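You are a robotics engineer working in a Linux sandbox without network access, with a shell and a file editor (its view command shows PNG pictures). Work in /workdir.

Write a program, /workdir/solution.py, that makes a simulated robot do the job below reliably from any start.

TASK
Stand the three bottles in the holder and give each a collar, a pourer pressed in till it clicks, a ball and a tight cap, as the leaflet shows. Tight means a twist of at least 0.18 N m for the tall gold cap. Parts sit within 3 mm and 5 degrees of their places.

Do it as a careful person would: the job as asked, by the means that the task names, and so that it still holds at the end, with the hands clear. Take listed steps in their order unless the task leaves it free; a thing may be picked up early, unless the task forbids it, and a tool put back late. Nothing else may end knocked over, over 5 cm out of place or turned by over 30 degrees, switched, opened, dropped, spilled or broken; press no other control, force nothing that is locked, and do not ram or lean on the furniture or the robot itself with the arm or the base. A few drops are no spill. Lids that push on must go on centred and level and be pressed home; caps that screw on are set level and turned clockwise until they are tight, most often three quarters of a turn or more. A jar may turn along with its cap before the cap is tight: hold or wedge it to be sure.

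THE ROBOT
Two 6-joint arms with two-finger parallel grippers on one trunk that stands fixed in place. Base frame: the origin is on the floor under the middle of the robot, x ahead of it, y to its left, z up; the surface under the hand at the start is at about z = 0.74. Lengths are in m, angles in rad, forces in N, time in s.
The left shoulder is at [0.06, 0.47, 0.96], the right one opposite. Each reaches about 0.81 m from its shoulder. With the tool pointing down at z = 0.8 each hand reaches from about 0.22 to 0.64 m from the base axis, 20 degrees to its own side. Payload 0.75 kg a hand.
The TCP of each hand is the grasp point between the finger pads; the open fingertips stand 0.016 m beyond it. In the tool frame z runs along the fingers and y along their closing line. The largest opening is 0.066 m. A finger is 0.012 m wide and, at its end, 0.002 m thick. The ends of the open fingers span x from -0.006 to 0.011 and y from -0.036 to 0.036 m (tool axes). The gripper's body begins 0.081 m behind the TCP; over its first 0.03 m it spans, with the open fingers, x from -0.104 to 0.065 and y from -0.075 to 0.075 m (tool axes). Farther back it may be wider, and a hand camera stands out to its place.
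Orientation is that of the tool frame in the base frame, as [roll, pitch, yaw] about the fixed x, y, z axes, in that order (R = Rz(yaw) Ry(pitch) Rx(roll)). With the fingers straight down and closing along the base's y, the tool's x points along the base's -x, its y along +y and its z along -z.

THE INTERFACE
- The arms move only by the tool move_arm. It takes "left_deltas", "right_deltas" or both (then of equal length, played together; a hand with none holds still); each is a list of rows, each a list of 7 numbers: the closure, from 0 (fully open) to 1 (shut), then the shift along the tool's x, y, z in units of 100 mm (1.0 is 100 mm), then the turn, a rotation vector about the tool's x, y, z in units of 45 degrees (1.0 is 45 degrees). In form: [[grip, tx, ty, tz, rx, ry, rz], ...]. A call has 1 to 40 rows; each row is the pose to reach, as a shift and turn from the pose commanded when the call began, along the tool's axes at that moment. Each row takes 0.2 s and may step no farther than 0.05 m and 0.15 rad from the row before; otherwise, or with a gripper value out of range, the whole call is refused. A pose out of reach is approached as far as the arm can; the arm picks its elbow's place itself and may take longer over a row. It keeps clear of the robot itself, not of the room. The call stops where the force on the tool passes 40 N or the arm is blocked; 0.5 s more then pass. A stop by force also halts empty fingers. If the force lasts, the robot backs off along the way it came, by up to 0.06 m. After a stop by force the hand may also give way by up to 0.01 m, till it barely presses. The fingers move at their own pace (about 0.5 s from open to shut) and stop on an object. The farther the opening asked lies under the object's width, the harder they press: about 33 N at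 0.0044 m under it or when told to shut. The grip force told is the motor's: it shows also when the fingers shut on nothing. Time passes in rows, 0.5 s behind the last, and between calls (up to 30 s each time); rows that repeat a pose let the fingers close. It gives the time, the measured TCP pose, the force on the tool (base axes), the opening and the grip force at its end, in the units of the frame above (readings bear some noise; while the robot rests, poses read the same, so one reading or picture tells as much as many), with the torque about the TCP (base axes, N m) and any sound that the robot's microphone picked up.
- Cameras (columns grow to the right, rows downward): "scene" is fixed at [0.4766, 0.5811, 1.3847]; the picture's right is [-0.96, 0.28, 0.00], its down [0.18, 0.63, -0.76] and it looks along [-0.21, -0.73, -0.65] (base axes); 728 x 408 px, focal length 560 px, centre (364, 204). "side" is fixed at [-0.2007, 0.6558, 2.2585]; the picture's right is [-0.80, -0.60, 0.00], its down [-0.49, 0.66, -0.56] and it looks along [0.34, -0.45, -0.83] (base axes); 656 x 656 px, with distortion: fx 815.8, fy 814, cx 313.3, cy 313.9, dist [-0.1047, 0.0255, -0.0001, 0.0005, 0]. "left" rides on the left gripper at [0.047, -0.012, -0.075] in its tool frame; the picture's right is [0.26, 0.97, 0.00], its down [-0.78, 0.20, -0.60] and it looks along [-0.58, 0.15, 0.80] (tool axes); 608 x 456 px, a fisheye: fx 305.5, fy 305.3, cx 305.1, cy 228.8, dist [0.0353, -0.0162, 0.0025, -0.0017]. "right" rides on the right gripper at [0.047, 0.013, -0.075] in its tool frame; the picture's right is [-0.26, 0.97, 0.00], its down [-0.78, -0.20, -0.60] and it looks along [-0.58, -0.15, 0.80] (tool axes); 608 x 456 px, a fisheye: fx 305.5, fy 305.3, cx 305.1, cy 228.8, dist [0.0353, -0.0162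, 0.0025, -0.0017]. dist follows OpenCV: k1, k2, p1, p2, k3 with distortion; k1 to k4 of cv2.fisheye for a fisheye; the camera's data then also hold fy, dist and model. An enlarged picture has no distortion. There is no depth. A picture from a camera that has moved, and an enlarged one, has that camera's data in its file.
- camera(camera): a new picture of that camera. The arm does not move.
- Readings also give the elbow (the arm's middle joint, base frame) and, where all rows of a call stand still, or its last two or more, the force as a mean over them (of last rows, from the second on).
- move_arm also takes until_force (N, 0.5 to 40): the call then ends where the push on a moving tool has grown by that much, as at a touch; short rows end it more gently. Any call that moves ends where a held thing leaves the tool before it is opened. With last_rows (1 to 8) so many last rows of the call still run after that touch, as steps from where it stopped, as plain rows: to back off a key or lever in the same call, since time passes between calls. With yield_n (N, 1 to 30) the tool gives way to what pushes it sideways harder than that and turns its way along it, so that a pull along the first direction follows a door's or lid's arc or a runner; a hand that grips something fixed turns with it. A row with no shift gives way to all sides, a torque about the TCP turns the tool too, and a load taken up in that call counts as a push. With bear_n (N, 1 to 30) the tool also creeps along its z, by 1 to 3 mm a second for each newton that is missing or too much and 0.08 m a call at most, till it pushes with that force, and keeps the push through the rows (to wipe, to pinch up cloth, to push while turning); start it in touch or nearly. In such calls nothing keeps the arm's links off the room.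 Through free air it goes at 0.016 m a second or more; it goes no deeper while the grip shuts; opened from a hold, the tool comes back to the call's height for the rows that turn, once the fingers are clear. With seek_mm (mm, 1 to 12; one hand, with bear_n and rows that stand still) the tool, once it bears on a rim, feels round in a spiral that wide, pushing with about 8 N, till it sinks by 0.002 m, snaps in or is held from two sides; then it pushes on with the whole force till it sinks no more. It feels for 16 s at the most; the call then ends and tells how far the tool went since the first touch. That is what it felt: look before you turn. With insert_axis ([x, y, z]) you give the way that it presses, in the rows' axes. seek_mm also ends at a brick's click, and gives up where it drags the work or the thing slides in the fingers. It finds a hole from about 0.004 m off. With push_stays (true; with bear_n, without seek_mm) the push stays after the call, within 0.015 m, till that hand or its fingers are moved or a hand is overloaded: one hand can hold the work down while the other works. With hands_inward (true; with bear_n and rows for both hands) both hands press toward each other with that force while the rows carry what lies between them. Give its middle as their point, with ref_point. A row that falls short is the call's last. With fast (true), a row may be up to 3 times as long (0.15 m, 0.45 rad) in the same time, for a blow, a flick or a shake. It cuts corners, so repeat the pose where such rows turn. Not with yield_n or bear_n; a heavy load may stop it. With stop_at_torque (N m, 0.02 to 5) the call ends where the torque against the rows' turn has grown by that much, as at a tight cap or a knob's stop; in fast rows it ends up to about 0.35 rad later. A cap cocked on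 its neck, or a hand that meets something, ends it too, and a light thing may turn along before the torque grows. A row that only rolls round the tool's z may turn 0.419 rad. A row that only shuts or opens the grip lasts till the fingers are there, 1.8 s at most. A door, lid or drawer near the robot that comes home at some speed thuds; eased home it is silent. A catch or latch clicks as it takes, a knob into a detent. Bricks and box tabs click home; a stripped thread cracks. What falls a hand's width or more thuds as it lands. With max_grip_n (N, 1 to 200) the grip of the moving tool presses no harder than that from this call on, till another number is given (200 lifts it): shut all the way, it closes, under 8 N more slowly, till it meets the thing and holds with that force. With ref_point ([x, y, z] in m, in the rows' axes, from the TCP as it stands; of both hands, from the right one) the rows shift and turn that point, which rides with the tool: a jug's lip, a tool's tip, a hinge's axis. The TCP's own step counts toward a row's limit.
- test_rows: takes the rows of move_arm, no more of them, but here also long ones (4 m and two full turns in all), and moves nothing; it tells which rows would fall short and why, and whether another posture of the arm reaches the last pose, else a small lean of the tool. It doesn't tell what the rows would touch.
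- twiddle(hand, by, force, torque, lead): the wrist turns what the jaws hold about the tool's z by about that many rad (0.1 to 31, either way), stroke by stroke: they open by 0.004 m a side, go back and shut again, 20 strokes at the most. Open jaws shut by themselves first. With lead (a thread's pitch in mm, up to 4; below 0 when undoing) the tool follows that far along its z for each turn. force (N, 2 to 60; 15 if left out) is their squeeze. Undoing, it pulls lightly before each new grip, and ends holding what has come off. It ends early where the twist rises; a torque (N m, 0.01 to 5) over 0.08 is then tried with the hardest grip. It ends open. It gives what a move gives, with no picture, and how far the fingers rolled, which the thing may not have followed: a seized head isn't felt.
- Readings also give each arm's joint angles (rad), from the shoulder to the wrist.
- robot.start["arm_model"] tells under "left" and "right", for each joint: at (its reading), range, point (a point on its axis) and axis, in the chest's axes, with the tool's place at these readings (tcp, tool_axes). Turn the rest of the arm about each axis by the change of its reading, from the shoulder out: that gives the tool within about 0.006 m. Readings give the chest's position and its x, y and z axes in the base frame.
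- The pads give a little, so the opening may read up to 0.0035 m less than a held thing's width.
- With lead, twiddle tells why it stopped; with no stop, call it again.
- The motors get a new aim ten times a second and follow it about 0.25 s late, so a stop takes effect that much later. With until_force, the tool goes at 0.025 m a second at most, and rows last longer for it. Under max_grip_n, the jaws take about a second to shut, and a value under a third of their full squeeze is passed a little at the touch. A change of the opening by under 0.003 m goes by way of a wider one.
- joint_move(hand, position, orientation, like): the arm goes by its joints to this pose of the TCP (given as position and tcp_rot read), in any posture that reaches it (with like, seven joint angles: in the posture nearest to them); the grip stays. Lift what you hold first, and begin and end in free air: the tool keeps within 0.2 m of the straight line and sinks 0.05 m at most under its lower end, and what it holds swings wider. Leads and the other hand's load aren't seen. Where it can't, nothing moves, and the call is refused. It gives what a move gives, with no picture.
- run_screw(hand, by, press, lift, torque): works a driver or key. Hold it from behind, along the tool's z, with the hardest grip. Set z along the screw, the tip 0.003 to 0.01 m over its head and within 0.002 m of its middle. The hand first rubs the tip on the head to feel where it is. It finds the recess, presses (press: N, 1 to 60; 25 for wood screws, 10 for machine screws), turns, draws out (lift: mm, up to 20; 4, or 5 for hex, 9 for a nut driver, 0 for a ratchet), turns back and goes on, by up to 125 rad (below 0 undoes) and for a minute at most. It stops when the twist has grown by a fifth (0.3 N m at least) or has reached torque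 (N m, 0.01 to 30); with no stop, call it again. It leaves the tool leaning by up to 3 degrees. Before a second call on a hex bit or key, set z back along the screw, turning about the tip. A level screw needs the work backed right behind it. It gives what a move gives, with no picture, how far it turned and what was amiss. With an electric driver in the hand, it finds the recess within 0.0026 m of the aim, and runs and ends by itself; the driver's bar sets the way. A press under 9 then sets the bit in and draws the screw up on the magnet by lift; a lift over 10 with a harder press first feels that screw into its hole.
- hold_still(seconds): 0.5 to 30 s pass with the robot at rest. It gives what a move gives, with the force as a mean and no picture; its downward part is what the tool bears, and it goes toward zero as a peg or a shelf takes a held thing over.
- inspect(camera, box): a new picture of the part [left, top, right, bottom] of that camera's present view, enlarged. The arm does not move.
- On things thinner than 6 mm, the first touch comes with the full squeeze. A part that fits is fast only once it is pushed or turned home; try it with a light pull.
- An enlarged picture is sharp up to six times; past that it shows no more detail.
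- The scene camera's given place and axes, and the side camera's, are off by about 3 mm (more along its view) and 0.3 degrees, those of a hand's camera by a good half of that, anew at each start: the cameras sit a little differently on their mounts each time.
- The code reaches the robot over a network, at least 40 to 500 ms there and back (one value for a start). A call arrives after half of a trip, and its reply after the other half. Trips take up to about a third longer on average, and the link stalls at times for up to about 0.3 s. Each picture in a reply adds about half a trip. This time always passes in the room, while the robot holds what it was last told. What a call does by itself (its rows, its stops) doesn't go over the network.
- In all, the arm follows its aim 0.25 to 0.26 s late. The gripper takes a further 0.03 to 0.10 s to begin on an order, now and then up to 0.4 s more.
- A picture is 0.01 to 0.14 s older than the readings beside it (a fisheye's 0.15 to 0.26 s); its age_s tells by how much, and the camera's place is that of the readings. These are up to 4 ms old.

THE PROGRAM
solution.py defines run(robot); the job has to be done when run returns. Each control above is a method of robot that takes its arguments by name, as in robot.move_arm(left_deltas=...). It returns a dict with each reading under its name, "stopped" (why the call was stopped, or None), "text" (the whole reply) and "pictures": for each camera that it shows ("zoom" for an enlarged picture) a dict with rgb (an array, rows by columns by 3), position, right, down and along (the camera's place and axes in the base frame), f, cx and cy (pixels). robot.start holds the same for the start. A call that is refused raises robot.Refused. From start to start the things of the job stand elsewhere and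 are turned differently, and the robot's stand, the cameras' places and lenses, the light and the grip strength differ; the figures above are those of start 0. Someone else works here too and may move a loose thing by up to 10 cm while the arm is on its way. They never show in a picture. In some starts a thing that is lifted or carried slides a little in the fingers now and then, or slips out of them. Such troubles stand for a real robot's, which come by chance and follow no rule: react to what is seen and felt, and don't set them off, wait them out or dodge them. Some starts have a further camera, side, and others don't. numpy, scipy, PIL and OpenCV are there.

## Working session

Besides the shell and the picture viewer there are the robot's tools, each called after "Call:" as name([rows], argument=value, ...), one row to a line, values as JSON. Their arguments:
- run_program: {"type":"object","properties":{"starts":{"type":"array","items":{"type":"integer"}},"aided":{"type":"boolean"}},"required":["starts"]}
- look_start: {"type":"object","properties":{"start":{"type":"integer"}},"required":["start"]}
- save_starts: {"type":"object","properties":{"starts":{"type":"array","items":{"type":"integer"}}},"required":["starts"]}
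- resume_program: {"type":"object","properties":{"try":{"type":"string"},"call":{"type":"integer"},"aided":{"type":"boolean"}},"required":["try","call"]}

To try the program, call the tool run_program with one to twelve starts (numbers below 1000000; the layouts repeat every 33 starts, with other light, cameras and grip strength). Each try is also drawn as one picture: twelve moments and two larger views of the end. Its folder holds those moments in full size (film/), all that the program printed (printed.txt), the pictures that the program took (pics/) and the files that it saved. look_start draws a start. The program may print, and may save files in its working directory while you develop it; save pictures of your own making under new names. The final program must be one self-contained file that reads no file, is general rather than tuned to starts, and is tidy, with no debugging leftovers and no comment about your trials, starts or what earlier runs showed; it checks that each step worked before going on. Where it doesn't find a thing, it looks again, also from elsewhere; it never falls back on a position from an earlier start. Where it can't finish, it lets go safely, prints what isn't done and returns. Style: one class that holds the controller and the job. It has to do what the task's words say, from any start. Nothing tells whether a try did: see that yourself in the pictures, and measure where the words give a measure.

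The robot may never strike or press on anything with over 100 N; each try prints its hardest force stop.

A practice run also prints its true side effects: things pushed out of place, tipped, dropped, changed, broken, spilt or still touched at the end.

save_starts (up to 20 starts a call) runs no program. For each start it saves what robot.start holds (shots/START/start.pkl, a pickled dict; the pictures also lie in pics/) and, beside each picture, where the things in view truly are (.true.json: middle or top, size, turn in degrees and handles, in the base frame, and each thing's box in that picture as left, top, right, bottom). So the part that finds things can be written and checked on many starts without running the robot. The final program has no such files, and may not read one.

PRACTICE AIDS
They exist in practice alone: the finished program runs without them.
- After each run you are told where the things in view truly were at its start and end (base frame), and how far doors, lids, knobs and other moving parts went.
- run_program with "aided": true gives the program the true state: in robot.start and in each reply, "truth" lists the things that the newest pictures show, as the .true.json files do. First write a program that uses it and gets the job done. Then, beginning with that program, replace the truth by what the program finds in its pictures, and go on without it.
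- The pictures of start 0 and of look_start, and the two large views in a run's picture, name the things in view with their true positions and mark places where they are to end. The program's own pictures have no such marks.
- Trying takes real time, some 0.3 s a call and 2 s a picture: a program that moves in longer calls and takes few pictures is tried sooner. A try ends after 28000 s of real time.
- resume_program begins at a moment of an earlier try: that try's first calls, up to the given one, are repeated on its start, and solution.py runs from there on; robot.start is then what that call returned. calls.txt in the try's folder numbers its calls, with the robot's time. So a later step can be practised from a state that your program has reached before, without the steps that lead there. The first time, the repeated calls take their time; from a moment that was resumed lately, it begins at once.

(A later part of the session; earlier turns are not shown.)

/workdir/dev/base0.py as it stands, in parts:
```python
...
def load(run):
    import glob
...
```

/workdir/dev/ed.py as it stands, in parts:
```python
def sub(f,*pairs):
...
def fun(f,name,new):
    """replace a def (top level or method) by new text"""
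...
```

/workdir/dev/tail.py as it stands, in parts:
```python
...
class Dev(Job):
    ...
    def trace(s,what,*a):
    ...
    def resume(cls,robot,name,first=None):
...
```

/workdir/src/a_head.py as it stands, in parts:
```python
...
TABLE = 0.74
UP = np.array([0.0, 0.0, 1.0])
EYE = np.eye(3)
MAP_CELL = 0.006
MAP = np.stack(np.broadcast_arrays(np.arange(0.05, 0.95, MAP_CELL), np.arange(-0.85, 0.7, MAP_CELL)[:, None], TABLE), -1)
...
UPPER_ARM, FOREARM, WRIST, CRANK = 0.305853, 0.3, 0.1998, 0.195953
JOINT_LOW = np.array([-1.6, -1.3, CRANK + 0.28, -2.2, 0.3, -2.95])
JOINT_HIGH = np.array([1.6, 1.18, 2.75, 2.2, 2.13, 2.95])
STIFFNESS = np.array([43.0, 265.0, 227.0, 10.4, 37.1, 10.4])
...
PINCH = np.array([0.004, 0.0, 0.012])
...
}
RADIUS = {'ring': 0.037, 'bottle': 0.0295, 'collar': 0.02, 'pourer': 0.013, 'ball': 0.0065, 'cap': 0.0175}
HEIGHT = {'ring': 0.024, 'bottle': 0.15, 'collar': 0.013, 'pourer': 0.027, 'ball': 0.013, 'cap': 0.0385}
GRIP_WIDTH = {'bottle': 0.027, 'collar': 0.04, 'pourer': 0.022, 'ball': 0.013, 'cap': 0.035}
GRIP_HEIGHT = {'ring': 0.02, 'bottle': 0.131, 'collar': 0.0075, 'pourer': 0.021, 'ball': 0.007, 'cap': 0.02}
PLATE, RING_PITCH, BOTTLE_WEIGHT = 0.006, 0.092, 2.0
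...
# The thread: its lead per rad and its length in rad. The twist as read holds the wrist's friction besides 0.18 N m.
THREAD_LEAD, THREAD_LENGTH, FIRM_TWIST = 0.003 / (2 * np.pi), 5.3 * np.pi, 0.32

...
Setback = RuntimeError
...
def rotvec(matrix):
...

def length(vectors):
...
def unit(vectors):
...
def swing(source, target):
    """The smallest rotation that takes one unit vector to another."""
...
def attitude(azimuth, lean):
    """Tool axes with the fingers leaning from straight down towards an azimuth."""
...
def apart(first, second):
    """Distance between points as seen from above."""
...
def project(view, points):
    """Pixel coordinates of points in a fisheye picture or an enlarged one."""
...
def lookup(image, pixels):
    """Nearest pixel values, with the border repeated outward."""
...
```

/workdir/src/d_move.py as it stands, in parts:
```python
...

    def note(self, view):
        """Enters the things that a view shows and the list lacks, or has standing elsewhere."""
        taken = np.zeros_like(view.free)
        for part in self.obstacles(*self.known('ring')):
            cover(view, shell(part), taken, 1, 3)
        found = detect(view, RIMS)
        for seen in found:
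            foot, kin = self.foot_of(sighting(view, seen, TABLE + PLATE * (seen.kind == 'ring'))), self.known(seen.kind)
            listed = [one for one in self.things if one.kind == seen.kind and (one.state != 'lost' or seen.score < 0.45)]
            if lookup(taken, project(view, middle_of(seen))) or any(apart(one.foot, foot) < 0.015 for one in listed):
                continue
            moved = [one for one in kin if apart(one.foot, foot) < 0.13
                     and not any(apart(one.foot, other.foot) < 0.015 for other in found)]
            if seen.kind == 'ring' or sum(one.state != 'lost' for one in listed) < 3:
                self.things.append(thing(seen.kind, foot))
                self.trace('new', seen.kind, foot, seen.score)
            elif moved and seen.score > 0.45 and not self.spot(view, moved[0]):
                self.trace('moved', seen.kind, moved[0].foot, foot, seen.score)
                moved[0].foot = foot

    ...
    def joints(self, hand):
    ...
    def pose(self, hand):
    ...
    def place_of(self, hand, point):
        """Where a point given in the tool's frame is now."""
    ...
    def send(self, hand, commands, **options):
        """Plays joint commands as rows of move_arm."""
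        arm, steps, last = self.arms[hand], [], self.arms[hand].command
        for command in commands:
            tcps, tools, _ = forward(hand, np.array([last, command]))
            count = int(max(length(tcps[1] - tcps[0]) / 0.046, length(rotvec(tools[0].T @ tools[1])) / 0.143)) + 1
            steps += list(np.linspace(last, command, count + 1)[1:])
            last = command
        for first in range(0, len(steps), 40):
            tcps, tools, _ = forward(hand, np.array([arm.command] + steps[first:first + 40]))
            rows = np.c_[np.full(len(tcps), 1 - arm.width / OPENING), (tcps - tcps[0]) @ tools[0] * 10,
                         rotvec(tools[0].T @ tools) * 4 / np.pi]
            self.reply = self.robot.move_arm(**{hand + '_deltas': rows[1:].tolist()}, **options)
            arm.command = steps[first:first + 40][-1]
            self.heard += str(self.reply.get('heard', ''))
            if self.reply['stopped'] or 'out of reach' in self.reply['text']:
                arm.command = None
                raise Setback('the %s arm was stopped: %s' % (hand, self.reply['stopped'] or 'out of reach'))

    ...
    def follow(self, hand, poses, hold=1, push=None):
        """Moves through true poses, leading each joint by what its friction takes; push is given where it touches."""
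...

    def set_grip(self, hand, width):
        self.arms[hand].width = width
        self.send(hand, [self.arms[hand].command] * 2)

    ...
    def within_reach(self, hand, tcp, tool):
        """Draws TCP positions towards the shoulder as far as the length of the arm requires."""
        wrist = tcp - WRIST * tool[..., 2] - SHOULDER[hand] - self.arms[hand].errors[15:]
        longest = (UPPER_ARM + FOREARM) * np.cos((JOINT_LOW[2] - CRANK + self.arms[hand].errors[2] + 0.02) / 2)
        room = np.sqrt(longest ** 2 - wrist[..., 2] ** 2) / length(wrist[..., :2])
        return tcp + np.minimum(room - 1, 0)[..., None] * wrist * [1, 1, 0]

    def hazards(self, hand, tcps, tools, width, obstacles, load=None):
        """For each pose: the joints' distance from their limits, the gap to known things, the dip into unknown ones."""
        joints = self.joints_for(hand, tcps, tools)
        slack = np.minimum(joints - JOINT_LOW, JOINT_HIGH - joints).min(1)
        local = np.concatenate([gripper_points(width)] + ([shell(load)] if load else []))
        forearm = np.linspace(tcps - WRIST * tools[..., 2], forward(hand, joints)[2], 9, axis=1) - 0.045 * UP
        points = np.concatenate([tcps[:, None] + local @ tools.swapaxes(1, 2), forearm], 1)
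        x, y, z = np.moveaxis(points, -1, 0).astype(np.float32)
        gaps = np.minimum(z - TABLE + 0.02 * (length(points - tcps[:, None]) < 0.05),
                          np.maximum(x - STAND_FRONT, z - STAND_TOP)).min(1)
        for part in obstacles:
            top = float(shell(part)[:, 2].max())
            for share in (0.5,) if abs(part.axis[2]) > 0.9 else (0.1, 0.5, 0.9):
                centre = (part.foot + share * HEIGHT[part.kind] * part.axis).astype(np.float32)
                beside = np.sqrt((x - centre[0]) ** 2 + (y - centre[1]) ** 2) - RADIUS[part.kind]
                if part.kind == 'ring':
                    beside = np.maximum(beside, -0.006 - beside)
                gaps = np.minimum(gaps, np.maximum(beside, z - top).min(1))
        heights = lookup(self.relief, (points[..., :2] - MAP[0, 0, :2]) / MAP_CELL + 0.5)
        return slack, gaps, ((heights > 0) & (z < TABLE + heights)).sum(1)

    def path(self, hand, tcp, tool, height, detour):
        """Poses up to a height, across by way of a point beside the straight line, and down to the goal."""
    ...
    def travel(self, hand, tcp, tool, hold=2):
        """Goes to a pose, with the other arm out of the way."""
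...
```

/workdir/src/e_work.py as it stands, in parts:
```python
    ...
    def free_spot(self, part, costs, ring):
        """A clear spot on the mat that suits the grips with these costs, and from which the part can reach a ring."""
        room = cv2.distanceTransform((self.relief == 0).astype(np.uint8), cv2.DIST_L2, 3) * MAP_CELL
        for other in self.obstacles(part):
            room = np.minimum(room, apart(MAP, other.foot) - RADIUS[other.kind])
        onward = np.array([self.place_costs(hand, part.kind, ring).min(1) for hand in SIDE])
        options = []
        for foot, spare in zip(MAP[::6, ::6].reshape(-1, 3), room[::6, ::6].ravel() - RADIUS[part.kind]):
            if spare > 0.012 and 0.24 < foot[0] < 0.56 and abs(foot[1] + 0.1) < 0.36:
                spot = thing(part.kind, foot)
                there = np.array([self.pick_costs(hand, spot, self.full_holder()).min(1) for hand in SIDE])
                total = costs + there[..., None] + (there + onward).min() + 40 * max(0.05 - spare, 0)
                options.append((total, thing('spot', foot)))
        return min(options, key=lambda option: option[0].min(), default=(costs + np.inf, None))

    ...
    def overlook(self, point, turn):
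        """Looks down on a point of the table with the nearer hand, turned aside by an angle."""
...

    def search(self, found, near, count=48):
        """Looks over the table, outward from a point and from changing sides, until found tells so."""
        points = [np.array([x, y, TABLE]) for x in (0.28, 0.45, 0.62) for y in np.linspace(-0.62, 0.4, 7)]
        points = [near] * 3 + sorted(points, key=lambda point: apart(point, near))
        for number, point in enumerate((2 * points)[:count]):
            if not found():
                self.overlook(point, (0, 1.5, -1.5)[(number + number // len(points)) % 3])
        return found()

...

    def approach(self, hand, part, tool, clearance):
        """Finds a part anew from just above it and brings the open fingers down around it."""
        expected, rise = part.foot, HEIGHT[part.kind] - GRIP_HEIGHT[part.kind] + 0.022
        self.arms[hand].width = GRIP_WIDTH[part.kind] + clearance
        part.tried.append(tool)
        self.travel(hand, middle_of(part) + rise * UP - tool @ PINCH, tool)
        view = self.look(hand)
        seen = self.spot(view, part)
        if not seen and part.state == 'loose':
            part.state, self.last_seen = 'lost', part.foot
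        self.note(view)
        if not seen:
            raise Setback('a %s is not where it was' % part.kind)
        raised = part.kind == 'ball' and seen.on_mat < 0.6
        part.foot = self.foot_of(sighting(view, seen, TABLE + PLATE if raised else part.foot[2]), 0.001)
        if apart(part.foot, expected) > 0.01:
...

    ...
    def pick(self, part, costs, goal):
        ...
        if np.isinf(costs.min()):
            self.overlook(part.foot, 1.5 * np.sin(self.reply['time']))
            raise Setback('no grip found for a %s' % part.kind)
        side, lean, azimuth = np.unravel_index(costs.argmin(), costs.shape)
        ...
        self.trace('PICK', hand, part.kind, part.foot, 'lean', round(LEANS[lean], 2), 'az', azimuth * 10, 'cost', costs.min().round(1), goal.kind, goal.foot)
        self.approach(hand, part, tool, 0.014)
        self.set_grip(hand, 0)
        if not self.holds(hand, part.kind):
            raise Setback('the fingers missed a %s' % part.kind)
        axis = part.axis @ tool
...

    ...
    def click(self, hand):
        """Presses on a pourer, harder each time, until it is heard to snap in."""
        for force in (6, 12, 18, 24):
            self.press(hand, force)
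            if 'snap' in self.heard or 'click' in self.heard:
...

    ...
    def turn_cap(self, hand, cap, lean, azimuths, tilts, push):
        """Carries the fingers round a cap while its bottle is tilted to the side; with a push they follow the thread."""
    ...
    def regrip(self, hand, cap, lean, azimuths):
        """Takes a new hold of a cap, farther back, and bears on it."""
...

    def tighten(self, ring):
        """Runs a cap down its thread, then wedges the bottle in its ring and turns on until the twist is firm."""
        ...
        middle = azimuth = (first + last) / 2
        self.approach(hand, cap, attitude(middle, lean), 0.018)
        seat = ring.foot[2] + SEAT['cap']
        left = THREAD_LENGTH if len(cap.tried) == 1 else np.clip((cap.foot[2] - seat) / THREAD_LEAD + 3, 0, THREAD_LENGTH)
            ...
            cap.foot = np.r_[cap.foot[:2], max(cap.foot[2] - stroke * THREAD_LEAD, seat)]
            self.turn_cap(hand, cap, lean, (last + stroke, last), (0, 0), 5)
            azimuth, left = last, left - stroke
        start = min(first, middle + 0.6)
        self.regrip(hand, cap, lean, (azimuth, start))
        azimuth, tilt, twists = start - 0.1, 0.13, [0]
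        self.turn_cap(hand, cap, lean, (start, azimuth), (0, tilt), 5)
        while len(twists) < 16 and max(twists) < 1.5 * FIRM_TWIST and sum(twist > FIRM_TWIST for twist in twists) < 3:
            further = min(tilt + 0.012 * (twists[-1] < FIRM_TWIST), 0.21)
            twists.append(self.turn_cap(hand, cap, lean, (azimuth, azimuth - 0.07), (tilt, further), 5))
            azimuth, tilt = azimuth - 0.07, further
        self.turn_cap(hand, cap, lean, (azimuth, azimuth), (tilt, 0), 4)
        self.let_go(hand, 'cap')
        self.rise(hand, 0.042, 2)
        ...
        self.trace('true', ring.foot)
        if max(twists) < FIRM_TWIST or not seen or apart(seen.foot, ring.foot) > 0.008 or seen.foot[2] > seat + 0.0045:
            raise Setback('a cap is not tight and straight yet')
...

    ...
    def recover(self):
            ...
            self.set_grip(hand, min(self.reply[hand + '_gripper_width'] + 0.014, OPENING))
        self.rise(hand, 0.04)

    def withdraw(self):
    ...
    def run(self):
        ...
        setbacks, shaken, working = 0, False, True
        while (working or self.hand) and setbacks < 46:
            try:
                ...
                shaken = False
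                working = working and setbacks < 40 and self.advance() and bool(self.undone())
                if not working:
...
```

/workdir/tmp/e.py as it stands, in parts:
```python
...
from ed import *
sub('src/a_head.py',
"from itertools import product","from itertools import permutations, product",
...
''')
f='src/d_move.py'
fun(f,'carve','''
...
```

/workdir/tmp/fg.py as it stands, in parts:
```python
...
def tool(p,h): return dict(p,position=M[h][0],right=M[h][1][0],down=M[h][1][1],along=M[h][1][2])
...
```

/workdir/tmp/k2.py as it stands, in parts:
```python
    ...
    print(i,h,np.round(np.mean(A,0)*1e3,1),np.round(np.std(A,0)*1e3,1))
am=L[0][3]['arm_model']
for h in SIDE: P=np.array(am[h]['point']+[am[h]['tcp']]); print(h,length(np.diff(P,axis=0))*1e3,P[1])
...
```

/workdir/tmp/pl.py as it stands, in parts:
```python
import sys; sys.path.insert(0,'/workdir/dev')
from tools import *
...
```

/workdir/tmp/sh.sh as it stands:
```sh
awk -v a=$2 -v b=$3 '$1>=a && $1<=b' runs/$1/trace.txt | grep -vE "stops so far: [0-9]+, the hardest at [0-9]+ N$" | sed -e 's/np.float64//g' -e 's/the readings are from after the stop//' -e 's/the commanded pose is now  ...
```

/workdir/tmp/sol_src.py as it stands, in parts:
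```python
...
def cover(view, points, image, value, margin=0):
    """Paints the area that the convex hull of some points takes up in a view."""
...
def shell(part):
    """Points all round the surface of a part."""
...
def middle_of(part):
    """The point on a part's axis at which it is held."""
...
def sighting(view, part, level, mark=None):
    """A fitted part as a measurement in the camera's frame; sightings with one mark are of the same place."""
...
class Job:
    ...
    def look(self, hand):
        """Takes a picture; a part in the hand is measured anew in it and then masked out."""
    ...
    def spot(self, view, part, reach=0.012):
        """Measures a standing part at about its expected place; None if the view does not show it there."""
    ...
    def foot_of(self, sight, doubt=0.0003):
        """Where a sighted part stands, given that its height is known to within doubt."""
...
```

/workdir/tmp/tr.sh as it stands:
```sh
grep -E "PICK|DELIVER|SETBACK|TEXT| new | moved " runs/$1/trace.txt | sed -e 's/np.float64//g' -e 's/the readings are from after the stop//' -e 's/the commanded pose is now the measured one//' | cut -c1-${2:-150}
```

```bash
cd /workdir && export OMP_NUM_THREADS=1
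python - <<'E'
import sys,pickle; sys.path.insert(0,'/workdir/dev')
st=pickle.load(open('/workdir/shots/0/start.pkl','rb')); m=st['arm_model']['right']; print([j['range'] for j in m['joints']] if 'joints' in m else m)
from ed import *
sub('src/a_head.py',"MAP_CELL = 0.006","MAP_CELL = 0.003","CRANK + 0.28, -2.2, 0.3, -2.95]","CRANK + 0.36, -2.2, 0.3, -3.03]","2.13, 2.95]","2.12, 3.03]",
"'pourer': 0.013, 'ball': 0.0065,","'pourer': 0.013, 'ball': 0.0064,",
"'collar': 0.0075, 'pourer': 0.021, 'ball': 0.007, 'cap': 0.02}","'collar': 0.0085, 'pourer': 0.024, 'ball': 0.0085, 'cap': 0.022}\nGRIP_FORCE = {'bottle': 200, 'collar': 12, 'pourer': 12, 'ball': 9, 'cap': 15}","'bottle': 0.131","'bottle': 0.132",
"5.3 * np.pi","6 * np.pi")
f='src/d_move.py'
sub(f,"    def note(",'''    def chart(self, view, part):
        """Marks the low things that a close view shows round a part, such as the edge of the holder's plate."""
        near = apart(MAP, part.foot) < 0.04
        solid = cover(view, shell(part), view.free & ~view.colours['mat'], 0, 4)
        solid = cv2.dilate(cv2.erode(solid, np.ones((5, 5))), np.ones((13, 13)))
        self.relief[near] = np.maximum(self.relief[near], 0.008 * lookup(solid, project(view, MAP[near] + PLATE * UP)))

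    def note(''',
"        for command in commands:\n","        for command in np.clip(commands, JOINT_LOW, JOINT_HIGH):\n",
"                arm.command = None\n","                arm.command = self.joints(hand) if 'now the measured one' in self.reply['text'] else None\n",
"        return slack, gaps, ((heights > 0) & (z < TABLE + heights)).sum(1)","        return slack, gaps, (((heights > 0) & (z < TABLE + heights)) * np.where(z < TABLE + 0.008, 8, 1)).sum(1)",
"np.sqrt(longest ** 2 - wrist[..., 2] ** 2)","np.sqrt(np.maximum(longest ** 2 - wrist[..., 2] ** 2, 0.01))")
fun(f,'set_grip','''
    def set_grip(self, hand, width, force=200):
        self.arms[hand].width = width
        self.send(hand, [self.arms[hand].command] * 2, max_grip_n=force)
''')
fun(f,'settle','''
    def settle(self, hand, point, target, tool, tolerance, leeway=0.002):
        """Brings a point of the tool's frame to a target; the wrist alone takes out the last millimetres sideways."""
        for patience in np.linspace(1, 1.8, 7):
            miss = target - self.place_of(hand, point)
            level = abs(miss[2]) < leeway * patience
            self.trace('settle', hand, miss)
            if level and length(miss[:2]) < tolerance * patience:
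                return
            now = self.pose(hand)[1]
            lever = now @ (point + WRIST * UP)
            leaned = swing(unit(lever), unit(lever + miss * [1, 1, 0])) @ now
            if level and length(rotvec(leaned @ tool.T)) < 0.025:
                self.follow(hand, [(self.place_of(hand, -WRIST * UP) + WRIST * leaned[:, 2], leaned)], 0)
                continue
            self.follow(hand, [(target - share * miss - tool @ point, tool) for share in (0.3, 0)], 0)
            left = target[2] - self.place_of(hand, point)[2]
            if left < min(0.9 * miss[2], -leeway) and self.reply[hand + '_contact_force'][2] > 12:
                raise Setback('something is under the %s hand' % hand)
        if length(target - self.place_of(hand, point)) > 0.005:
            raise Setback('something is in the way of the %s hand' % hand)
''')
f='src/e_work.py'
sub(f,"MAP[::6, ::6].reshape(-1, 3), room[::6, ::6]","MAP[::14, ::14].reshape(-1, 3), room[::14, ::14]","count=48","count=36")
fun(f,'approach','''
    def hover(self, hand, part, tool, clearance):
        """Opens the fingers just above a part and finds it anew from there."""
        expected, rise = part.foot, HEIGHT[part.kind] - GRIP_HEIGHT[part.kind] + 0.022
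        self.arms[hand].width = GRIP_WIDTH[part.kind] + clearance
        part.tried.append(tool)
        self.travel(hand, middle_of(part) + rise * UP - tool @ PINCH, tool)
        view = self.look(hand)
        seen = self.spot(view, part)
        if not seen and part.state == 'loose':
            part.state, self.last_seen = 'lost', part.foot
        self.note(view)
        if not seen:
            raise Setback('a %s is not where it was' % part.kind)
        raised = part.kind == 'ball' and seen.on_mat < 0.4
        part.foot = self.foot_of(sighting(view, seen, TABLE + PLATE if raised else part.foot[2]), 0.001)
        self.chart(view, part)
        if apart(part.foot, expected) > 0.01:
            raise Setback('a %s has moved' % part.kind)

    def close_in(self, hand, part, tool):
        """Brings the open fingers down round a part, measures it between them and centres them on it."""
        rise = self.place_of(hand, PINCH)[2] - middle_of(part)[2]
        self.follow(hand, [(middle_of(part) + height * UP - tool @ PINCH, tool)
                           for height in (rise - 0.008, rise / 2, 0.007, 0.004)])
        view = self.look(hand)
        seen = self.spot(view, part, 0.004)
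        if not seen or apart(seen.foot, part.foot) > 0.006:
            raise Setback('a %s is not between the fingers' % part.kind)
        part.foot = self.foot_of(sighting(view, seen, part.foot[2]), 0.002)
        self.settle(hand, PINCH, middle_of(part), tool, 0.0012, 0.0012 if HEIGHT[part.kind] < 0.03 else 0.002)
''')
sub(f,'''        self.approach(hand, part, tool, 0.014)
        self.set_grip(hand, 0)
''','''        self.hover(hand, part, tool, 0.012)
        dips = self.hazards(hand, (middle_of(part) - tool @ PINCH)[None], tool[None], self.arms[hand].width, [])[2]
        if dips[0] >= 8 and len(part.tried) == 1:
            raise Setback('a %s needs another grip' % part.kind)
        self.close_in(hand, part, tool)
        self.set_grip(hand, 0, GRIP_FORCE[part.kind])
''','''            self.overlook(part.foot, 1.5 * np.sin(self.reply['time']))
            raise Setback('no grip found for a %s' % part.kind)''','''            part.state, self.last_seen = 'lost', part.foot
            raise Setback('no grip is found for a %s' % part.kind)''',
"        self.approach(hand, cap, attitude(middle, lean), 0.018)\n","        self.hover(hand, cap, attitude(middle, lean), 0.018)\n        self.close_in(hand, cap, attitude(middle, lean))\n",
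"        for force in (6, 12, 18, 24):\n","        self.set_grip(hand, 0)\n        for force in (6, 12, 18, 24):\n",
"(last + stroke, last), (0, 0), 5)","(last + stroke, last), (0, 0), 7)",
'''        start = min(first, middle + 0.6)
        self.regrip(hand, cap, lean, (azimuth, start))
        azimuth, tilt, twists = start - 0.1, 0.13, [0]
        self.turn_cap(hand, cap, lean, (start, azimuth), (0, tilt), 5)
        while len(twists) < 16 and max(twists) < 1.5 * FIRM_TWIST and sum(twist > FIRM_TWIST for twist in twists) < 3:
            further = min(tilt + 0.012 * (twists[-1] < FIRM_TWIST), 0.21)
            twists.append(self.turn_cap(hand, cap, lean, (azimuth, azimuth - 0.07), (tilt, further), 5))
            azimuth, tilt = azimuth - 0.07, further
        self.turn_cap(hand, cap, lean, (azimuth, azimuth), (tilt, 0), 4)
''','''        start = min(first, middle + 0.6)
        self.regrip(hand, cap, lean, (azimuth, start))
        twist = self.wedge(hand, cap, lean, start)
''',"if max(twists) < FIRM_TWIST or not seen","if twist < FIRM_TWIST or not seen",
"    def tighten(",'''    def wedge(self, hand, cap, lean, azimuth):
        """Tilts a bottle until it jams in its ring, turns the cap on and rights the bottle; returns the twist felt."""
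        tilt, twists = 0, [0]
        try:
            while len(twists) < 20 and max(twists) < 1.4 * FIRM_TWIST and max(twists[:-6], default=0) < FIRM_TWIST:
                further = np.clip(tilt + 0.012 * (max(twists) < FIRM_TWIST), 0.14, 0.2)
                twists.append(self.turn_cap(hand, cap, lean, (azimuth, azimuth - 0.07), (tilt, further), 5))
                azimuth, tilt = azimuth - 0.07, further
        finally:
            if self.arms[hand].command is not None:
                self.turn_cap(hand, cap, lean, (azimuth, azimuth), (tilt, 0), 3)
        return max(twists)

    def tighten(''',
"        self.rise(hand, 0.04)\n","        arm.drag[:] = 0\n        self.rise(hand, min(0.04, TABLE + 0.28 - tcp[2]))\n",
"setbacks < 46","setbacks < 34","setbacks < 40","setbacks < 30")
E
sh dev/mk.sh
```

```text
{'at': [0.8786, 0.14207, 0.0, 1.44286, 0.00087, 1.56731, 0.87738], 'range': [[-3.05433, 3.05433], [-1.81514, 1.22173], [0.0, 0.0], [0.03491, 3.10669], [-3.05433, 3.05433], [-1.8326, 2.19911], [-3.05433, 3.05433]], 'point': [[0.06, -0.47, -0.048], [0.06, -0.47, 0.0], [0.06, -0.47, 0.0], [0.1248, -0.3919, 0.2885], [0.2524, -0.2379, 0.2857], [0.3162, -0.161, 0.2843], [0.3154, -0.1618, 0.1795]], 'axis': [[0.0, 0.0, 1.0], [-0.7698, 0.6382, 0.0], [0.0, 0.0, 0.0], [-0.7698, 0.6382, 0.0], [0.6382, 0.7698, -0.0142], [-0.7698, 0.6382, 0.0008], [-0.0074, -0.0077, -0.9999]], 'slides': [False, False, False, False, False, False, False], 'tcp': [0.3148, -0.1625, 0.0845], 'tool_axes': [[-1.0, -0.0004, 0.0067], [-0.0004, 1.0, -0.0077], [-0.0067, -0.0077, -0.9999]]}
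```

Call:
run_program(starts=[1,2,3,4,6,10,19,22], aided=true)

```text
start 1: the program ran to its end; ended at 934 s after 623 calls; force stops 0; side effects: none; picture: runs/023_start1/film.png
truly, at the start (base frame, m): small red bottle middle [0.433, 0.379, 0.815], turned -156.0 degrees; neck collar middle [0.307, -0.264, 0.746], turned -79.0 degrees; valve ball middle [0.496, 0.232, 0.746], turned -103.0 degrees; small red bottle middle [0.28, 0.01, 0.815], turned 165.0 degrees; neck collar middle [0.28, -0.079, 0.746], turned 0.0 degrees; valve ball middle [0.35, -0.249, 0.746], turned -74.0 degrees; small red bottle middle [0.515, 0.06, 0.815], turned -48.0 degrees; neck collar middle [0.305, -0.184, 0.746], turned -97.0 degrees; valve ball middle [0.443, -0.358, 0.746], turned -62.0 degrees; pourer middle [0.483, -0.23, 0.753], turned -94.0 degrees; tall gold cap middle [0.474, -0.152, 0.759], turned -18.0 degrees; pourer middle [0.236, -0.217, 0.753], turned 4.0 degrees; tall gold cap middle [0.48, -0.305, 0.759], turned -140.0 degrees; pourer middle [0.626, -0.416, 0.753], turned -97.0 degrees; tall gold cap middle [0.483, -0.425, 0.759], turned 68.0 degrees; ball rest middle [0.535, -0.13, 0.744], turned -90.0 degrees
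truly, at the end (base frame, m): small red bottle middle [0.409, -0.008, 0.821], turned -173.0 degrees; neck collar middle [0.409, -0.101, 0.872], turned 100.0 degrees; valve ball middle [0.41, -0.008, 0.906], turned 39.0 degrees; small red bottle middle [0.41, -0.192, 0.821], turned -50.0 degrees; neck collar middle [0.409, -0.009, 0.872], turned -56.0 degrees; valve ball middle [0.411, -0.192, 0.906], turned 130.0 degrees; small red bottle middle [0.41, -0.101, 0.821], turned 103.0 degrees; neck collar middle [0.409, -0.192, 0.872], turned 68.0 degrees; valve ball middle [0.41, -0.101, 0.906], turned -149.0 degrees; pourer middle [0.409, -0.008, 0.898], turned -59.0 degrees; tall gold cap middle [0.41, -0.101, 0.898], turned -22.0 degrees; pourer middle [0.41, -0.101, 0.898], turned 175.0 degrees; tall gold cap middle [0.41, -0.192, 0.898], turned -132.0 degrees; pourer middle [0.41, -0.192, 0.898], turned 107.0 degrees; tall gold cap middle [0.409, -0.008, 0.898], turned -57.0 degrees
Trying again: something is in the way of the right hand.
All three bottles are finished.

start 2: the program ran to its end; ended at 796 s after 532 calls; force stops 0; side effects: none; picture: runs/023_start2/film.png
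truly, at the start (base frame, m): small red bottle middle [0.259, 0.01, 0.815], turned 25.0 degrees; neck collar middle [0.514, -0.193, 0.746], turned 164.0 degrees; valve ball middle [0.372, -0.227, 0.746], turned -39.0 degrees; small red bottle middle [0.52, 0.094, 0.815], turned -154.0 degrees; neck collar middle [0.345, -0.511, 0.746], turned 42.0 degrees; valve ball middle [0.458, -0.109, 0.746], turned -171.0 degrees; small red bottle middle [0.252, 0.133, 0.815], turned 22.0 degrees; neck collar middle [0.22, -0.605, 0.746], turned -107.0 degrees; valve ball middle [0.409, -0.419, 0.746], turned -154.0 degrees; pourer middle [0.329, -0.447, 0.753], turned 96.0 degrees; tall gold cap middle [0.418, -0.019, 0.759], turned -46.0 degrees; pourer middle [0.386, -0.374, 0.753], turned 45.0 degrees; tall gold cap middle [0.503, -0.42, 0.759], turned 78.0 degrees; pourer middle [0.52, -0.486, 0.753], turned -166.0 degrees; tall gold cap middle [0.268, -0.401, 0.759], turned 84.0 degrees; ball rest middle [0.435, -0.23, 0.744], turned -90.0 degrees
truly, at the end (base frame, m): small red bottle middle [0.31, -0.2, 0.821], turned -169.0 degrees; neck collar middle [0.309, -0.292, 0.872], turned -19.0 degrees; valve ball middle [0.311, -0.108, 0.906], turned -112.0 degrees; small red bottle middle [0.311, -0.108, 0.821], turned -12.0 degrees; neck collar middle [0.31, -0.199, 0.872], turned -76.0 degrees; valve ball middle [0.31, -0.292, 0.906], turned -10.0 degrees; small red bottle middle [0.31, -0.293, 0.821], turned 150.0 degrees; neck collar middle [0.311, -0.108, 0.872], turned 143.0 degrees; valve ball middle [0.31, -0.2, 0.906], turned 19.0 degrees; pourer middle [0.31, -0.2, 0.898], turned -38.0 degrees; tall gold cap middle [0.31, -0.2, 0.898], turned -49.0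 degrees; pourer middle [0.311, -0.108, 0.898], turned -103.0 degrees; tall gold cap middle [0.31, -0.293, 0.898], turned 88.0 degrees; pourer middle [0.31, -0.293, 0.898], turned 43.0 degrees; tall gold cap middle [0.311, -0.108, 0.898], turned 110.0 degrees
All three bottles are finished.

start 3: the program ran to its end; ended at 823 s after 565 calls; force stops 0; side effects: none; picture: runs/023_start3/film.png
truly, at the start (base frame, m): small red bottle middle [0.3, 0.038, 0.815], turned -28.0 degrees; neck collar middle [0.279, -0.224, 0.746], turned -125.0 degrees; valve ball middle [0.52, -0.274, 0.752], turned 111.0 degrees; small red bottle middle [0.318, 0.164, 0.815], turned -108.0 degrees; neck collar middle [0.378, -0.48, 0.746], turned 6.0 degrees; valve ball middle [0.373, -0.02, 0.746], turned 74.0 degrees; small red bottle middle [0.554, -0.033, 0.815], turned 26.0 degrees; neck collar middle [0.675, -0.452, 0.746], turned -129.0 degrees; valve ball middle [0.627, -0.624, 0.746], turned -84.0 degrees; pourer middle [0.583, -0.106, 0.753], turned 6.0 degrees; tall gold cap middle [0.508, -0.453, 0.759], turned 3.0 degrees; pourer middle [0.245, -0.331, 0.753], turned -171.0 degrees; tall gold cap middle [0.602, -0.222, 0.759], turned 120.0 degrees; pourer middle [0.566, -0.46, 0.753], turned -79.0 degrees; tall gold cap middle [0.366, -0.549, 0.759], turned -28.0 degrees; ball rest middle [0.516, -0.241, 0.744], turned -104.0 degrees
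truly, at the end (base frame, m): small red bottle middle [0.41, -0.292, 0.821], turned 114.0 degrees; neck collar middle [0.41, -0.201, 0.872], turned 40.0 degrees; valve ball middle [0.411, -0.107, 0.906], turned -28.0 degrees; small red bottle middle [0.411, -0.108, 0.821], turned 79.0 degrees; neck collar middle [0.411, -0.108, 0.872], turned -143.0 degrees; valve ball middle [0.409, -0.201, 0.906], turned -102.0 degrees; small red bottle middle [0.41, -0.2, 0.821], turned -160.0 degrees; neck collar middle [0.41, -0.293, 0.872], turned 82.0 degrees; valve ball middle [0.41, -0.293, 0.906], turned 158.0 degrees; pourer middle [0.41, -0.292, 0.898], turned 178.0 degrees; tall gold cap middle [0.41, -0.292, 0.898], turned 18.0 degrees; pourer middle [0.41, -0.2, 0.898], turned 25.0 degrees; tall gold cap middle [0.411, -0.108, 0.898], turned 128.0 degrees; pourer middle [0.411, -0.108, 0.898], turned 128.0 degrees; tall gold cap middle [0.41, -0.2, 0.898], turned 9.0 degrees
Trying again: a collar is not where it was.
All three bottles are finished.

start 4: the program ran to its end; ended at 1107 s after 601 calls; force stops 0; side effects: none; picture: runs/023_start4/film.png
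truly, at the start (base frame, m): small red bottle middle [0.534, 0.137, 0.815], turned 170.0 degrees; neck collar middle [0.26, -0.055, 0.746], turned -117.0 degrees; valve ball middle [0.308, -0.196, 0.746], turned 90.0 degrees; small red bottle middle [0.251, 0.084, 0.815], turned 115.0 degrees; neck collar middle [0.457, -0.569, 0.746], turned 131.0 degrees; valve ball middle [0.24, -0.286, 0.746], turned -108.0 degrees; small red bottle middle [0.377, 0.069, 0.815], turned 91.0 degrees; neck collar middle [0.27, -0.454, 0.746], turned 26.0 degrees; valve ball middle [0.364, -0.048, 0.752], turned 108.0 degrees; pourer middle [0.558, -0.144, 0.753], turned -116.0 degrees; tall gold cap middle [0.438, -0.328, 0.759], turned -53.0 degrees; pourer middle [0.226, -0.34, 0.753], turned -80.0 degrees; tall gold cap middle [0.499, -0.444, 0.759], turned 11.0 degrees; pourer middle [0.25, -0.156, 0.753], turned 107.0 degrees; tall gold cap middle [0.35, -0.459, 0.759], turned -125.0 degrees; ball rest middle [0.485, -0.18, 0.744], turned -90.0 degrees
truly, at the end (base frame, m): small red bottle middle [0.36, -0.059, 0.821], turned -49.0 degrees; neck collar middle [0.36, -0.242, 0.872], turned 29.0 degrees; valve ball middle [0.361, -0.151, 0.906], turned -116.0 degrees; small red bottle middle [0.36, -0.243, 0.821], turned -97.0 degrees; neck collar middle [0.36, -0.15, 0.872], turned 1.0 degrees; valve ball middle [0.36, -0.242, 0.906], turned 141.0 degrees; small red bottle middle [0.36, -0.15, 0.821], turned -101.0 degrees; neck collar middle [0.36, -0.059, 0.872], turned -124.0 degrees; valve ball middle [0.359, -0.059, 0.906], turned -65.0 degrees; pourer middle [0.36, -0.059, 0.898], turned 76.0 degrees; tall gold cap middle [0.36, -0.059, 0.898], turned -42.0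 degrees; pourer middle [0.36, -0.15, 0.898], turned 117.0 degrees; tall gold cap middle [0.36, -0.15, 0.898], turned 38.0 degrees; pourer middle [0.36, -0.243, 0.898], turned -96.0 degrees; tall gold cap middle [0.36, -0.243, 0.898], turned -95.0 degrees
Trying again: a ball needs another grip.
Trying again: a collar needs another grip.
Trying again: a ball needs another grip.
All three bottles are finished.

start 6: the program ran to its end; ended at 471 s after 224 calls; force stops 1, the hardest at 40 N; side effects: none; picture: runs/023_start6/film.png
truly, at the start (base frame, m): small red bottle middle [0.306, 0.024, 0.815], turned -167.0 degrees; neck collar middle [0.249, -0.154, 0.746], turned 99.0 degrees; valve ball middle [0.512, 0.074, 0.746], turned 61.0 degrees; small red bottle middle [0.257, 0.116, 0.815], turned 94.0 degrees; neck collar middle [0.317, -0.243, 0.746], turned -121.0 degrees; valve ball middle [0.43, -0.151, 0.752], turned -76.0 degrees; small red bottle middle [0.595, 0.175, 0.815], turned 13.0 degrees; neck collar middle [0.501, -0.491, 0.746], turned 126.0 degrees; valve ball middle [0.389, -0.332, 0.752], turned -7.0 degrees; pourer middle [0.573, -0.391, 0.753], turned -156.0 degrees; tall gold cap middle [0.293, -0.395, 0.759], turned 88.0 degrees; pourer middle [0.406, -0.557, 0.753], turned 177.0 degrees; tall gold cap middle [0.372, -0.486, 0.759], turned 133.0 degrees; pourer middle [0.48, -0.184, 0.753], turned 27.0 degrees; tall gold cap middle [0.255, -0.5, 0.759], turned -12.0 degrees; ball rest middle [0.535, -0.23, 0.744], turned -90.0 degrees
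truly, at the end (base frame, m): small red bottle middle [0.306, 0.024, 0.815], turned -167.0 degrees; neck collar middle [0.249, -0.154, 0.746], turned 99.0 degrees; valve ball middle [0.512, 0.074, 0.746], turned 61.0 degrees; small red bottle middle [0.257, 0.116, 0.815], turned 94.0 degrees; neck collar middle [0.317, -0.243, 0.746], turned -121.0 degrees; small red bottle middle [0.595, 0.175, 0.815], turned 13.0 degrees; neck collar middle [0.501, -0.491, 0.746], turned 126.0 degrees; valve ball middle [0.389, -0.332, 0.752], turned -7.0 degrees; pourer middle [0.573, -0.391, 0.753], turned -156.0 degrees; tall gold cap middle [0.293, -0.395, 0.759], turned 88.0 degrees; pourer middle [0.406, -0.557, 0.753], turned 177.0 degrees; tall gold cap middle [0.372, -0.486, 0.759], turned 133.0 degrees; pourer middle [0.48, -0.184, 0.753], turned 27.0 degrees; tall gold cap middle [0.255, -0.5, 0.759], turned -12.0 degrees
Trying again: something is under the right hand.
Trying again: something is under the right hand.
Trying again: the right arm was stopped: stopped in row 2 (right hand): the force on the tool passed its limit at 40 N (the readings are from after the stop); the commanded pose is now the measured one.
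Trying again: something is under the right hand.
Trying again: something is under the right hand.
Trying again: something is under the right hand.
Trying again: something is in the way of the right hand.
Trying again: something is under the right hand.
Trying again: something is under the right hand.
Trying again: something is under the right hand.
Trying again: something is under the right hand.
Trying again: something is under the right hand.
Trying again: something is in the way of the right hand.
Trying again: something is under the right hand.
Trying again: something is under the right hand.
Trying again: something is under the right hand.
Trying again: a ball is not between the fingers.
Trying again: something is under the right hand.
Trying again: something is under the right hand.
Trying again: something is under the right hand.
Trying again: something is under the right hand.
Trying again: something is under the right hand.
Trying again: something is in the way of the right hand.
Trying again: something is under the right hand.
Trying again: something is under the right hand.
Trying again: something is under the right hand.
Trying again: something is under the right hand.
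Trying again: something is under the right hand.
Trying again: something is under the right hand.
Trying again: something is under the right hand.
Not done: bottle place 1 has no bottle; bottle place 1 has no collar; bottle place 1 has no pourer; bottle place 1 has no ball; bottle place 1 has no cap; bottle place 2 has no bottle; bottle place 2 has no collar; bottle place 2 has no pourer; bottle place 2 has no ball; bottle place 2 has no cap; bottle place 3 has no bottle; bottle place 3 has no collar; bottle place 3 has no pourer; bottle place 3 has no ball; bottle place 3 has no cap.

start 10: the program ran to its end; ended at 1060 s after 687 calls; force stops 0; side effects: none; picture: runs/023_start10/film.png
truly, at the start (base frame, m): small red bottle middle [0.352, 0.245, 0.815], turned -29.0 degrees; neck collar middle [0.306, -0.593, 0.746], turned 108.0 degrees; valve ball middle [0.498, 0.051, 0.746], turned 80.0 degrees; small red bottle middle [0.351, 0.098, 0.815], turned -109.0 degrees; neck collar middle [0.514, -0.6, 0.746], turned 58.0 degrees; valve ball middle [0.309, -0.271, 0.746], turned -138.0 degrees; small red bottle middle [0.534, 0.144, 0.815], turned 23.0 degrees; neck collar middle [0.658, -0.382, 0.746], turned 138.0 degrees; valve ball middle [0.539, -0.186, 0.746], turned -93.0 degrees; pourer middle [0.571, -0.402, 0.753], turned 69.0 degrees; tall gold cap middle [0.628, -0.613, 0.759], turned -90.0 degrees; pourer middle [0.343, -0.358, 0.753], turned -155.0 degrees; tall gold cap middle [0.671, -0.266, 0.759], turned -172.0 degrees; pourer middle [0.54, -0.472, 0.753], turned -129.0 degrees; tall gold cap middle [0.662, -0.445, 0.759], turned -179.0 degrees
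truly, at the end (base frame, m): small red bottle middle [0.46, -0.108, 0.821], turned 140.0 degrees; neck collar middle [0.46, -0.2, 0.872], turned -13.0 degrees; valve ball middle [0.46, -0.107, 0.906], turned -115.0 degrees; small red bottle middle [0.46, -0.2, 0.821], turned 32.0 degrees; neck collar middle [0.46, -0.107, 0.872], turned -66.0 degrees; valve ball middle [0.46, -0.2, 0.906], turned -45.0 degrees; small red bottle middle [0.459, -0.292, 0.821], turned 127.0 degrees; neck collar middle [0.459, -0.292, 0.872], turned -26.0 degrees; valve ball middle [0.459, -0.293, 0.906], turned 80.0 degrees; pourer middle [0.46, -0.108, 0.898], turned -83.0 degrees; tall gold cap middle [0.459, -0.292, 0.898], turned -65.0 degrees; pourer middle [0.459, -0.292, 0.898], turned 21.0 degrees; tall gold cap middle [0.46, -0.2, 0.898], turned -156.0 degrees; pourer middle [0.46, -0.2, 0.898], turned 93.0 degrees; tall gold cap middle [0.46, -0.108, 0.898], turned -147.0 degrees
Trying again: a bottle did not go in.
Trying again: a bottle did not go in.
Trying again: a bottle did not go in.
Trying again: a ball needs another grip.
All three bottles are finished.

start 19: the program ran to its end; ended at 950 s after 588 calls; force stops 0; side effects: none; picture: runs/023_start19/film.png
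truly, at the start (base frame, m): small red bottle middle [0.467, -0.035, 0.815], turned -10.0 degrees; neck collar middle [0.578, -0.434, 0.746], turned 10.0 degrees; valve ball middle [0.437, -0.142, 0.746], turned 1.0 degrees; small red bottle middle [0.477, 0.238, 0.815], turned -56.0 degrees; neck collar middle [0.552, -0.267, 0.746], turned 6.0 degrees; valve ball middle [0.266, -0.077, 0.746], turned 157.0 degrees; small red bottle middle [0.355, 0.158, 0.815], turned 112.0 degrees; neck collar middle [0.242, -0.152, 0.746], turned 169.0 degrees; valve ball middle [0.191, -0.127, 0.746], turned -176.0 degrees; pourer middle [0.547, 0.026, 0.753], turned -82.0 degrees; tall gold cap middle [0.221, -0.295, 0.759], turned -80.0 degrees; pourer middle [0.483, -0.452, 0.753], turned -129.0 degrees; tall gold cap middle [0.32, -0.354, 0.759], turned -167.0 degrees; pourer middle [0.599, -0.522, 0.753], turned -27.0 degrees; tall gold cap middle [0.392, -0.375, 0.759], turned 163.0 degrees; ball rest middle [0.485, -0.18, 0.744], turned -90.0 degrees
truly, at the end (base frame, m): small red bottle middle [0.359, -0.243, 0.821], turned 163.0 degrees; neck collar middle [0.359, -0.243, 0.872], turned -140.0 degrees; valve ball middle [0.361, -0.15, 0.906], turned 111.0 degrees; small red bottle middle [0.361, -0.058, 0.821], turned 96.0 degrees; neck collar middle [0.36, -0.151, 0.872], turned -159.0 degrees; small red bottle middle [0.36, -0.151, 0.821], turned -81.0 degrees; neck collar middle [0.36, -0.058, 0.872], turned -20.0 degrees; valve ball middle [0.36, -0.058, 0.906], turned -85.0 degrees; pourer middle [0.361, -0.058, 0.898], turned 80.0 degrees; tall gold cap middle [0.36, -0.151, 0.898], turned -83.0 degrees; pourer middle [0.36, -0.151, 0.898], turned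 90.0 degrees; tall gold cap middle [0.361, -0.058, 0.898], turned -142.0 degrees; pourer middle [0.359, -0.243, 0.898], turned -166.0 degrees; tall gold cap middle [0.359, -0.243, 0.898], turned 177.0 degrees
Trying again: a collar needs another grip.
Trying again: a ball needs another grip.
Trying again: a ball needs another grip.
All three bottles are finished.

start 22: the program ran to its end; ended at 970 s after 611 calls; force stops 0; side effects: none; picture: runs/023_start22/film.png
truly, at the start (base frame, m): small red bottle middle [0.372, 0.13, 0.815], turned 45.0 degrees; neck collar middle [0.418, -0.521, 0.746], turned -65.0 degrees; valve ball middle [0.442, -0.331, 0.746], turned -62.0 degrees; small red bottle middle [0.508, 0.06, 0.815], turned 160.0 degrees; neck collar middle [0.664, -0.408, 0.746], turned -27.0 degrees; valve ball middle [0.563, -0.063, 0.746], turned 165.0 degrees; small red bottle middle [0.581, 0.182, 0.815], turned 31.0 degrees; neck collar middle [0.505, -0.382, 0.746], turned -143.0 degrees; valve ball middle [0.569, -0.31, 0.746], turned 117.0 degrees; pourer middle [0.539, -0.018, 0.753], turned 141.0 degrees; tall gold cap middle [0.314, -0.07, 0.759], turned -53.0 degrees; pourer middle [0.677, -0.582, 0.753], turned 131.0 degrees; tall gold cap middle [0.617, -0.336, 0.759], turned 27.0 degrees; pourer middle [0.398, -0.438, 0.753], turned 29.0 degrees; tall gold cap middle [0.29, -0.535, 0.759], turned -57.0 degrees; ball rest middle [0.585, -0.18, 0.744], turned -90.0 degrees
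truly, at the end (base frame, m): small red bottle middle [0.46, -0.15, 0.821], turned -159.0 degrees; neck collar middle [0.459, -0.242, 0.872], turned 146.0 degrees; valve ball middle [0.46, -0.057, 0.906], turned -168.0 degrees; small red bottle middle [0.459, -0.242, 0.821], turned 2.0 degrees; neck collar middle [0.46, -0.057, 0.872], turned -167.0 degrees; valve ball middle [0.461, -0.15, 0.906], turned 58.0 degrees; small red bottle middle [0.46, -0.057, 0.821], turned -157.0 degrees; neck collar middle [0.46, -0.15, 0.872], turned 63.0 degrees; valve ball middle [0.46, -0.242, 0.906], turned -101.0 degrees; pourer middle [0.46, -0.15, 0.898], turned -22.0 degrees; tall gold cap middle [0.459, -0.242, 0.898], turned -98.0 degrees; pourer middle [0.46, -0.057, 0.898], turned 11.0 degrees; tall gold cap middle [0.46, -0.15, 0.898], turned 44.0 degrees; pourer middle [0.459, -0.242, 0.898], turned -139.0 degrees; tall gold cap middle [0.46, -0.057, 0.898], turned 106.0 degrees
Trying again: a bottle did not go in.
All three bottles are finished.
```

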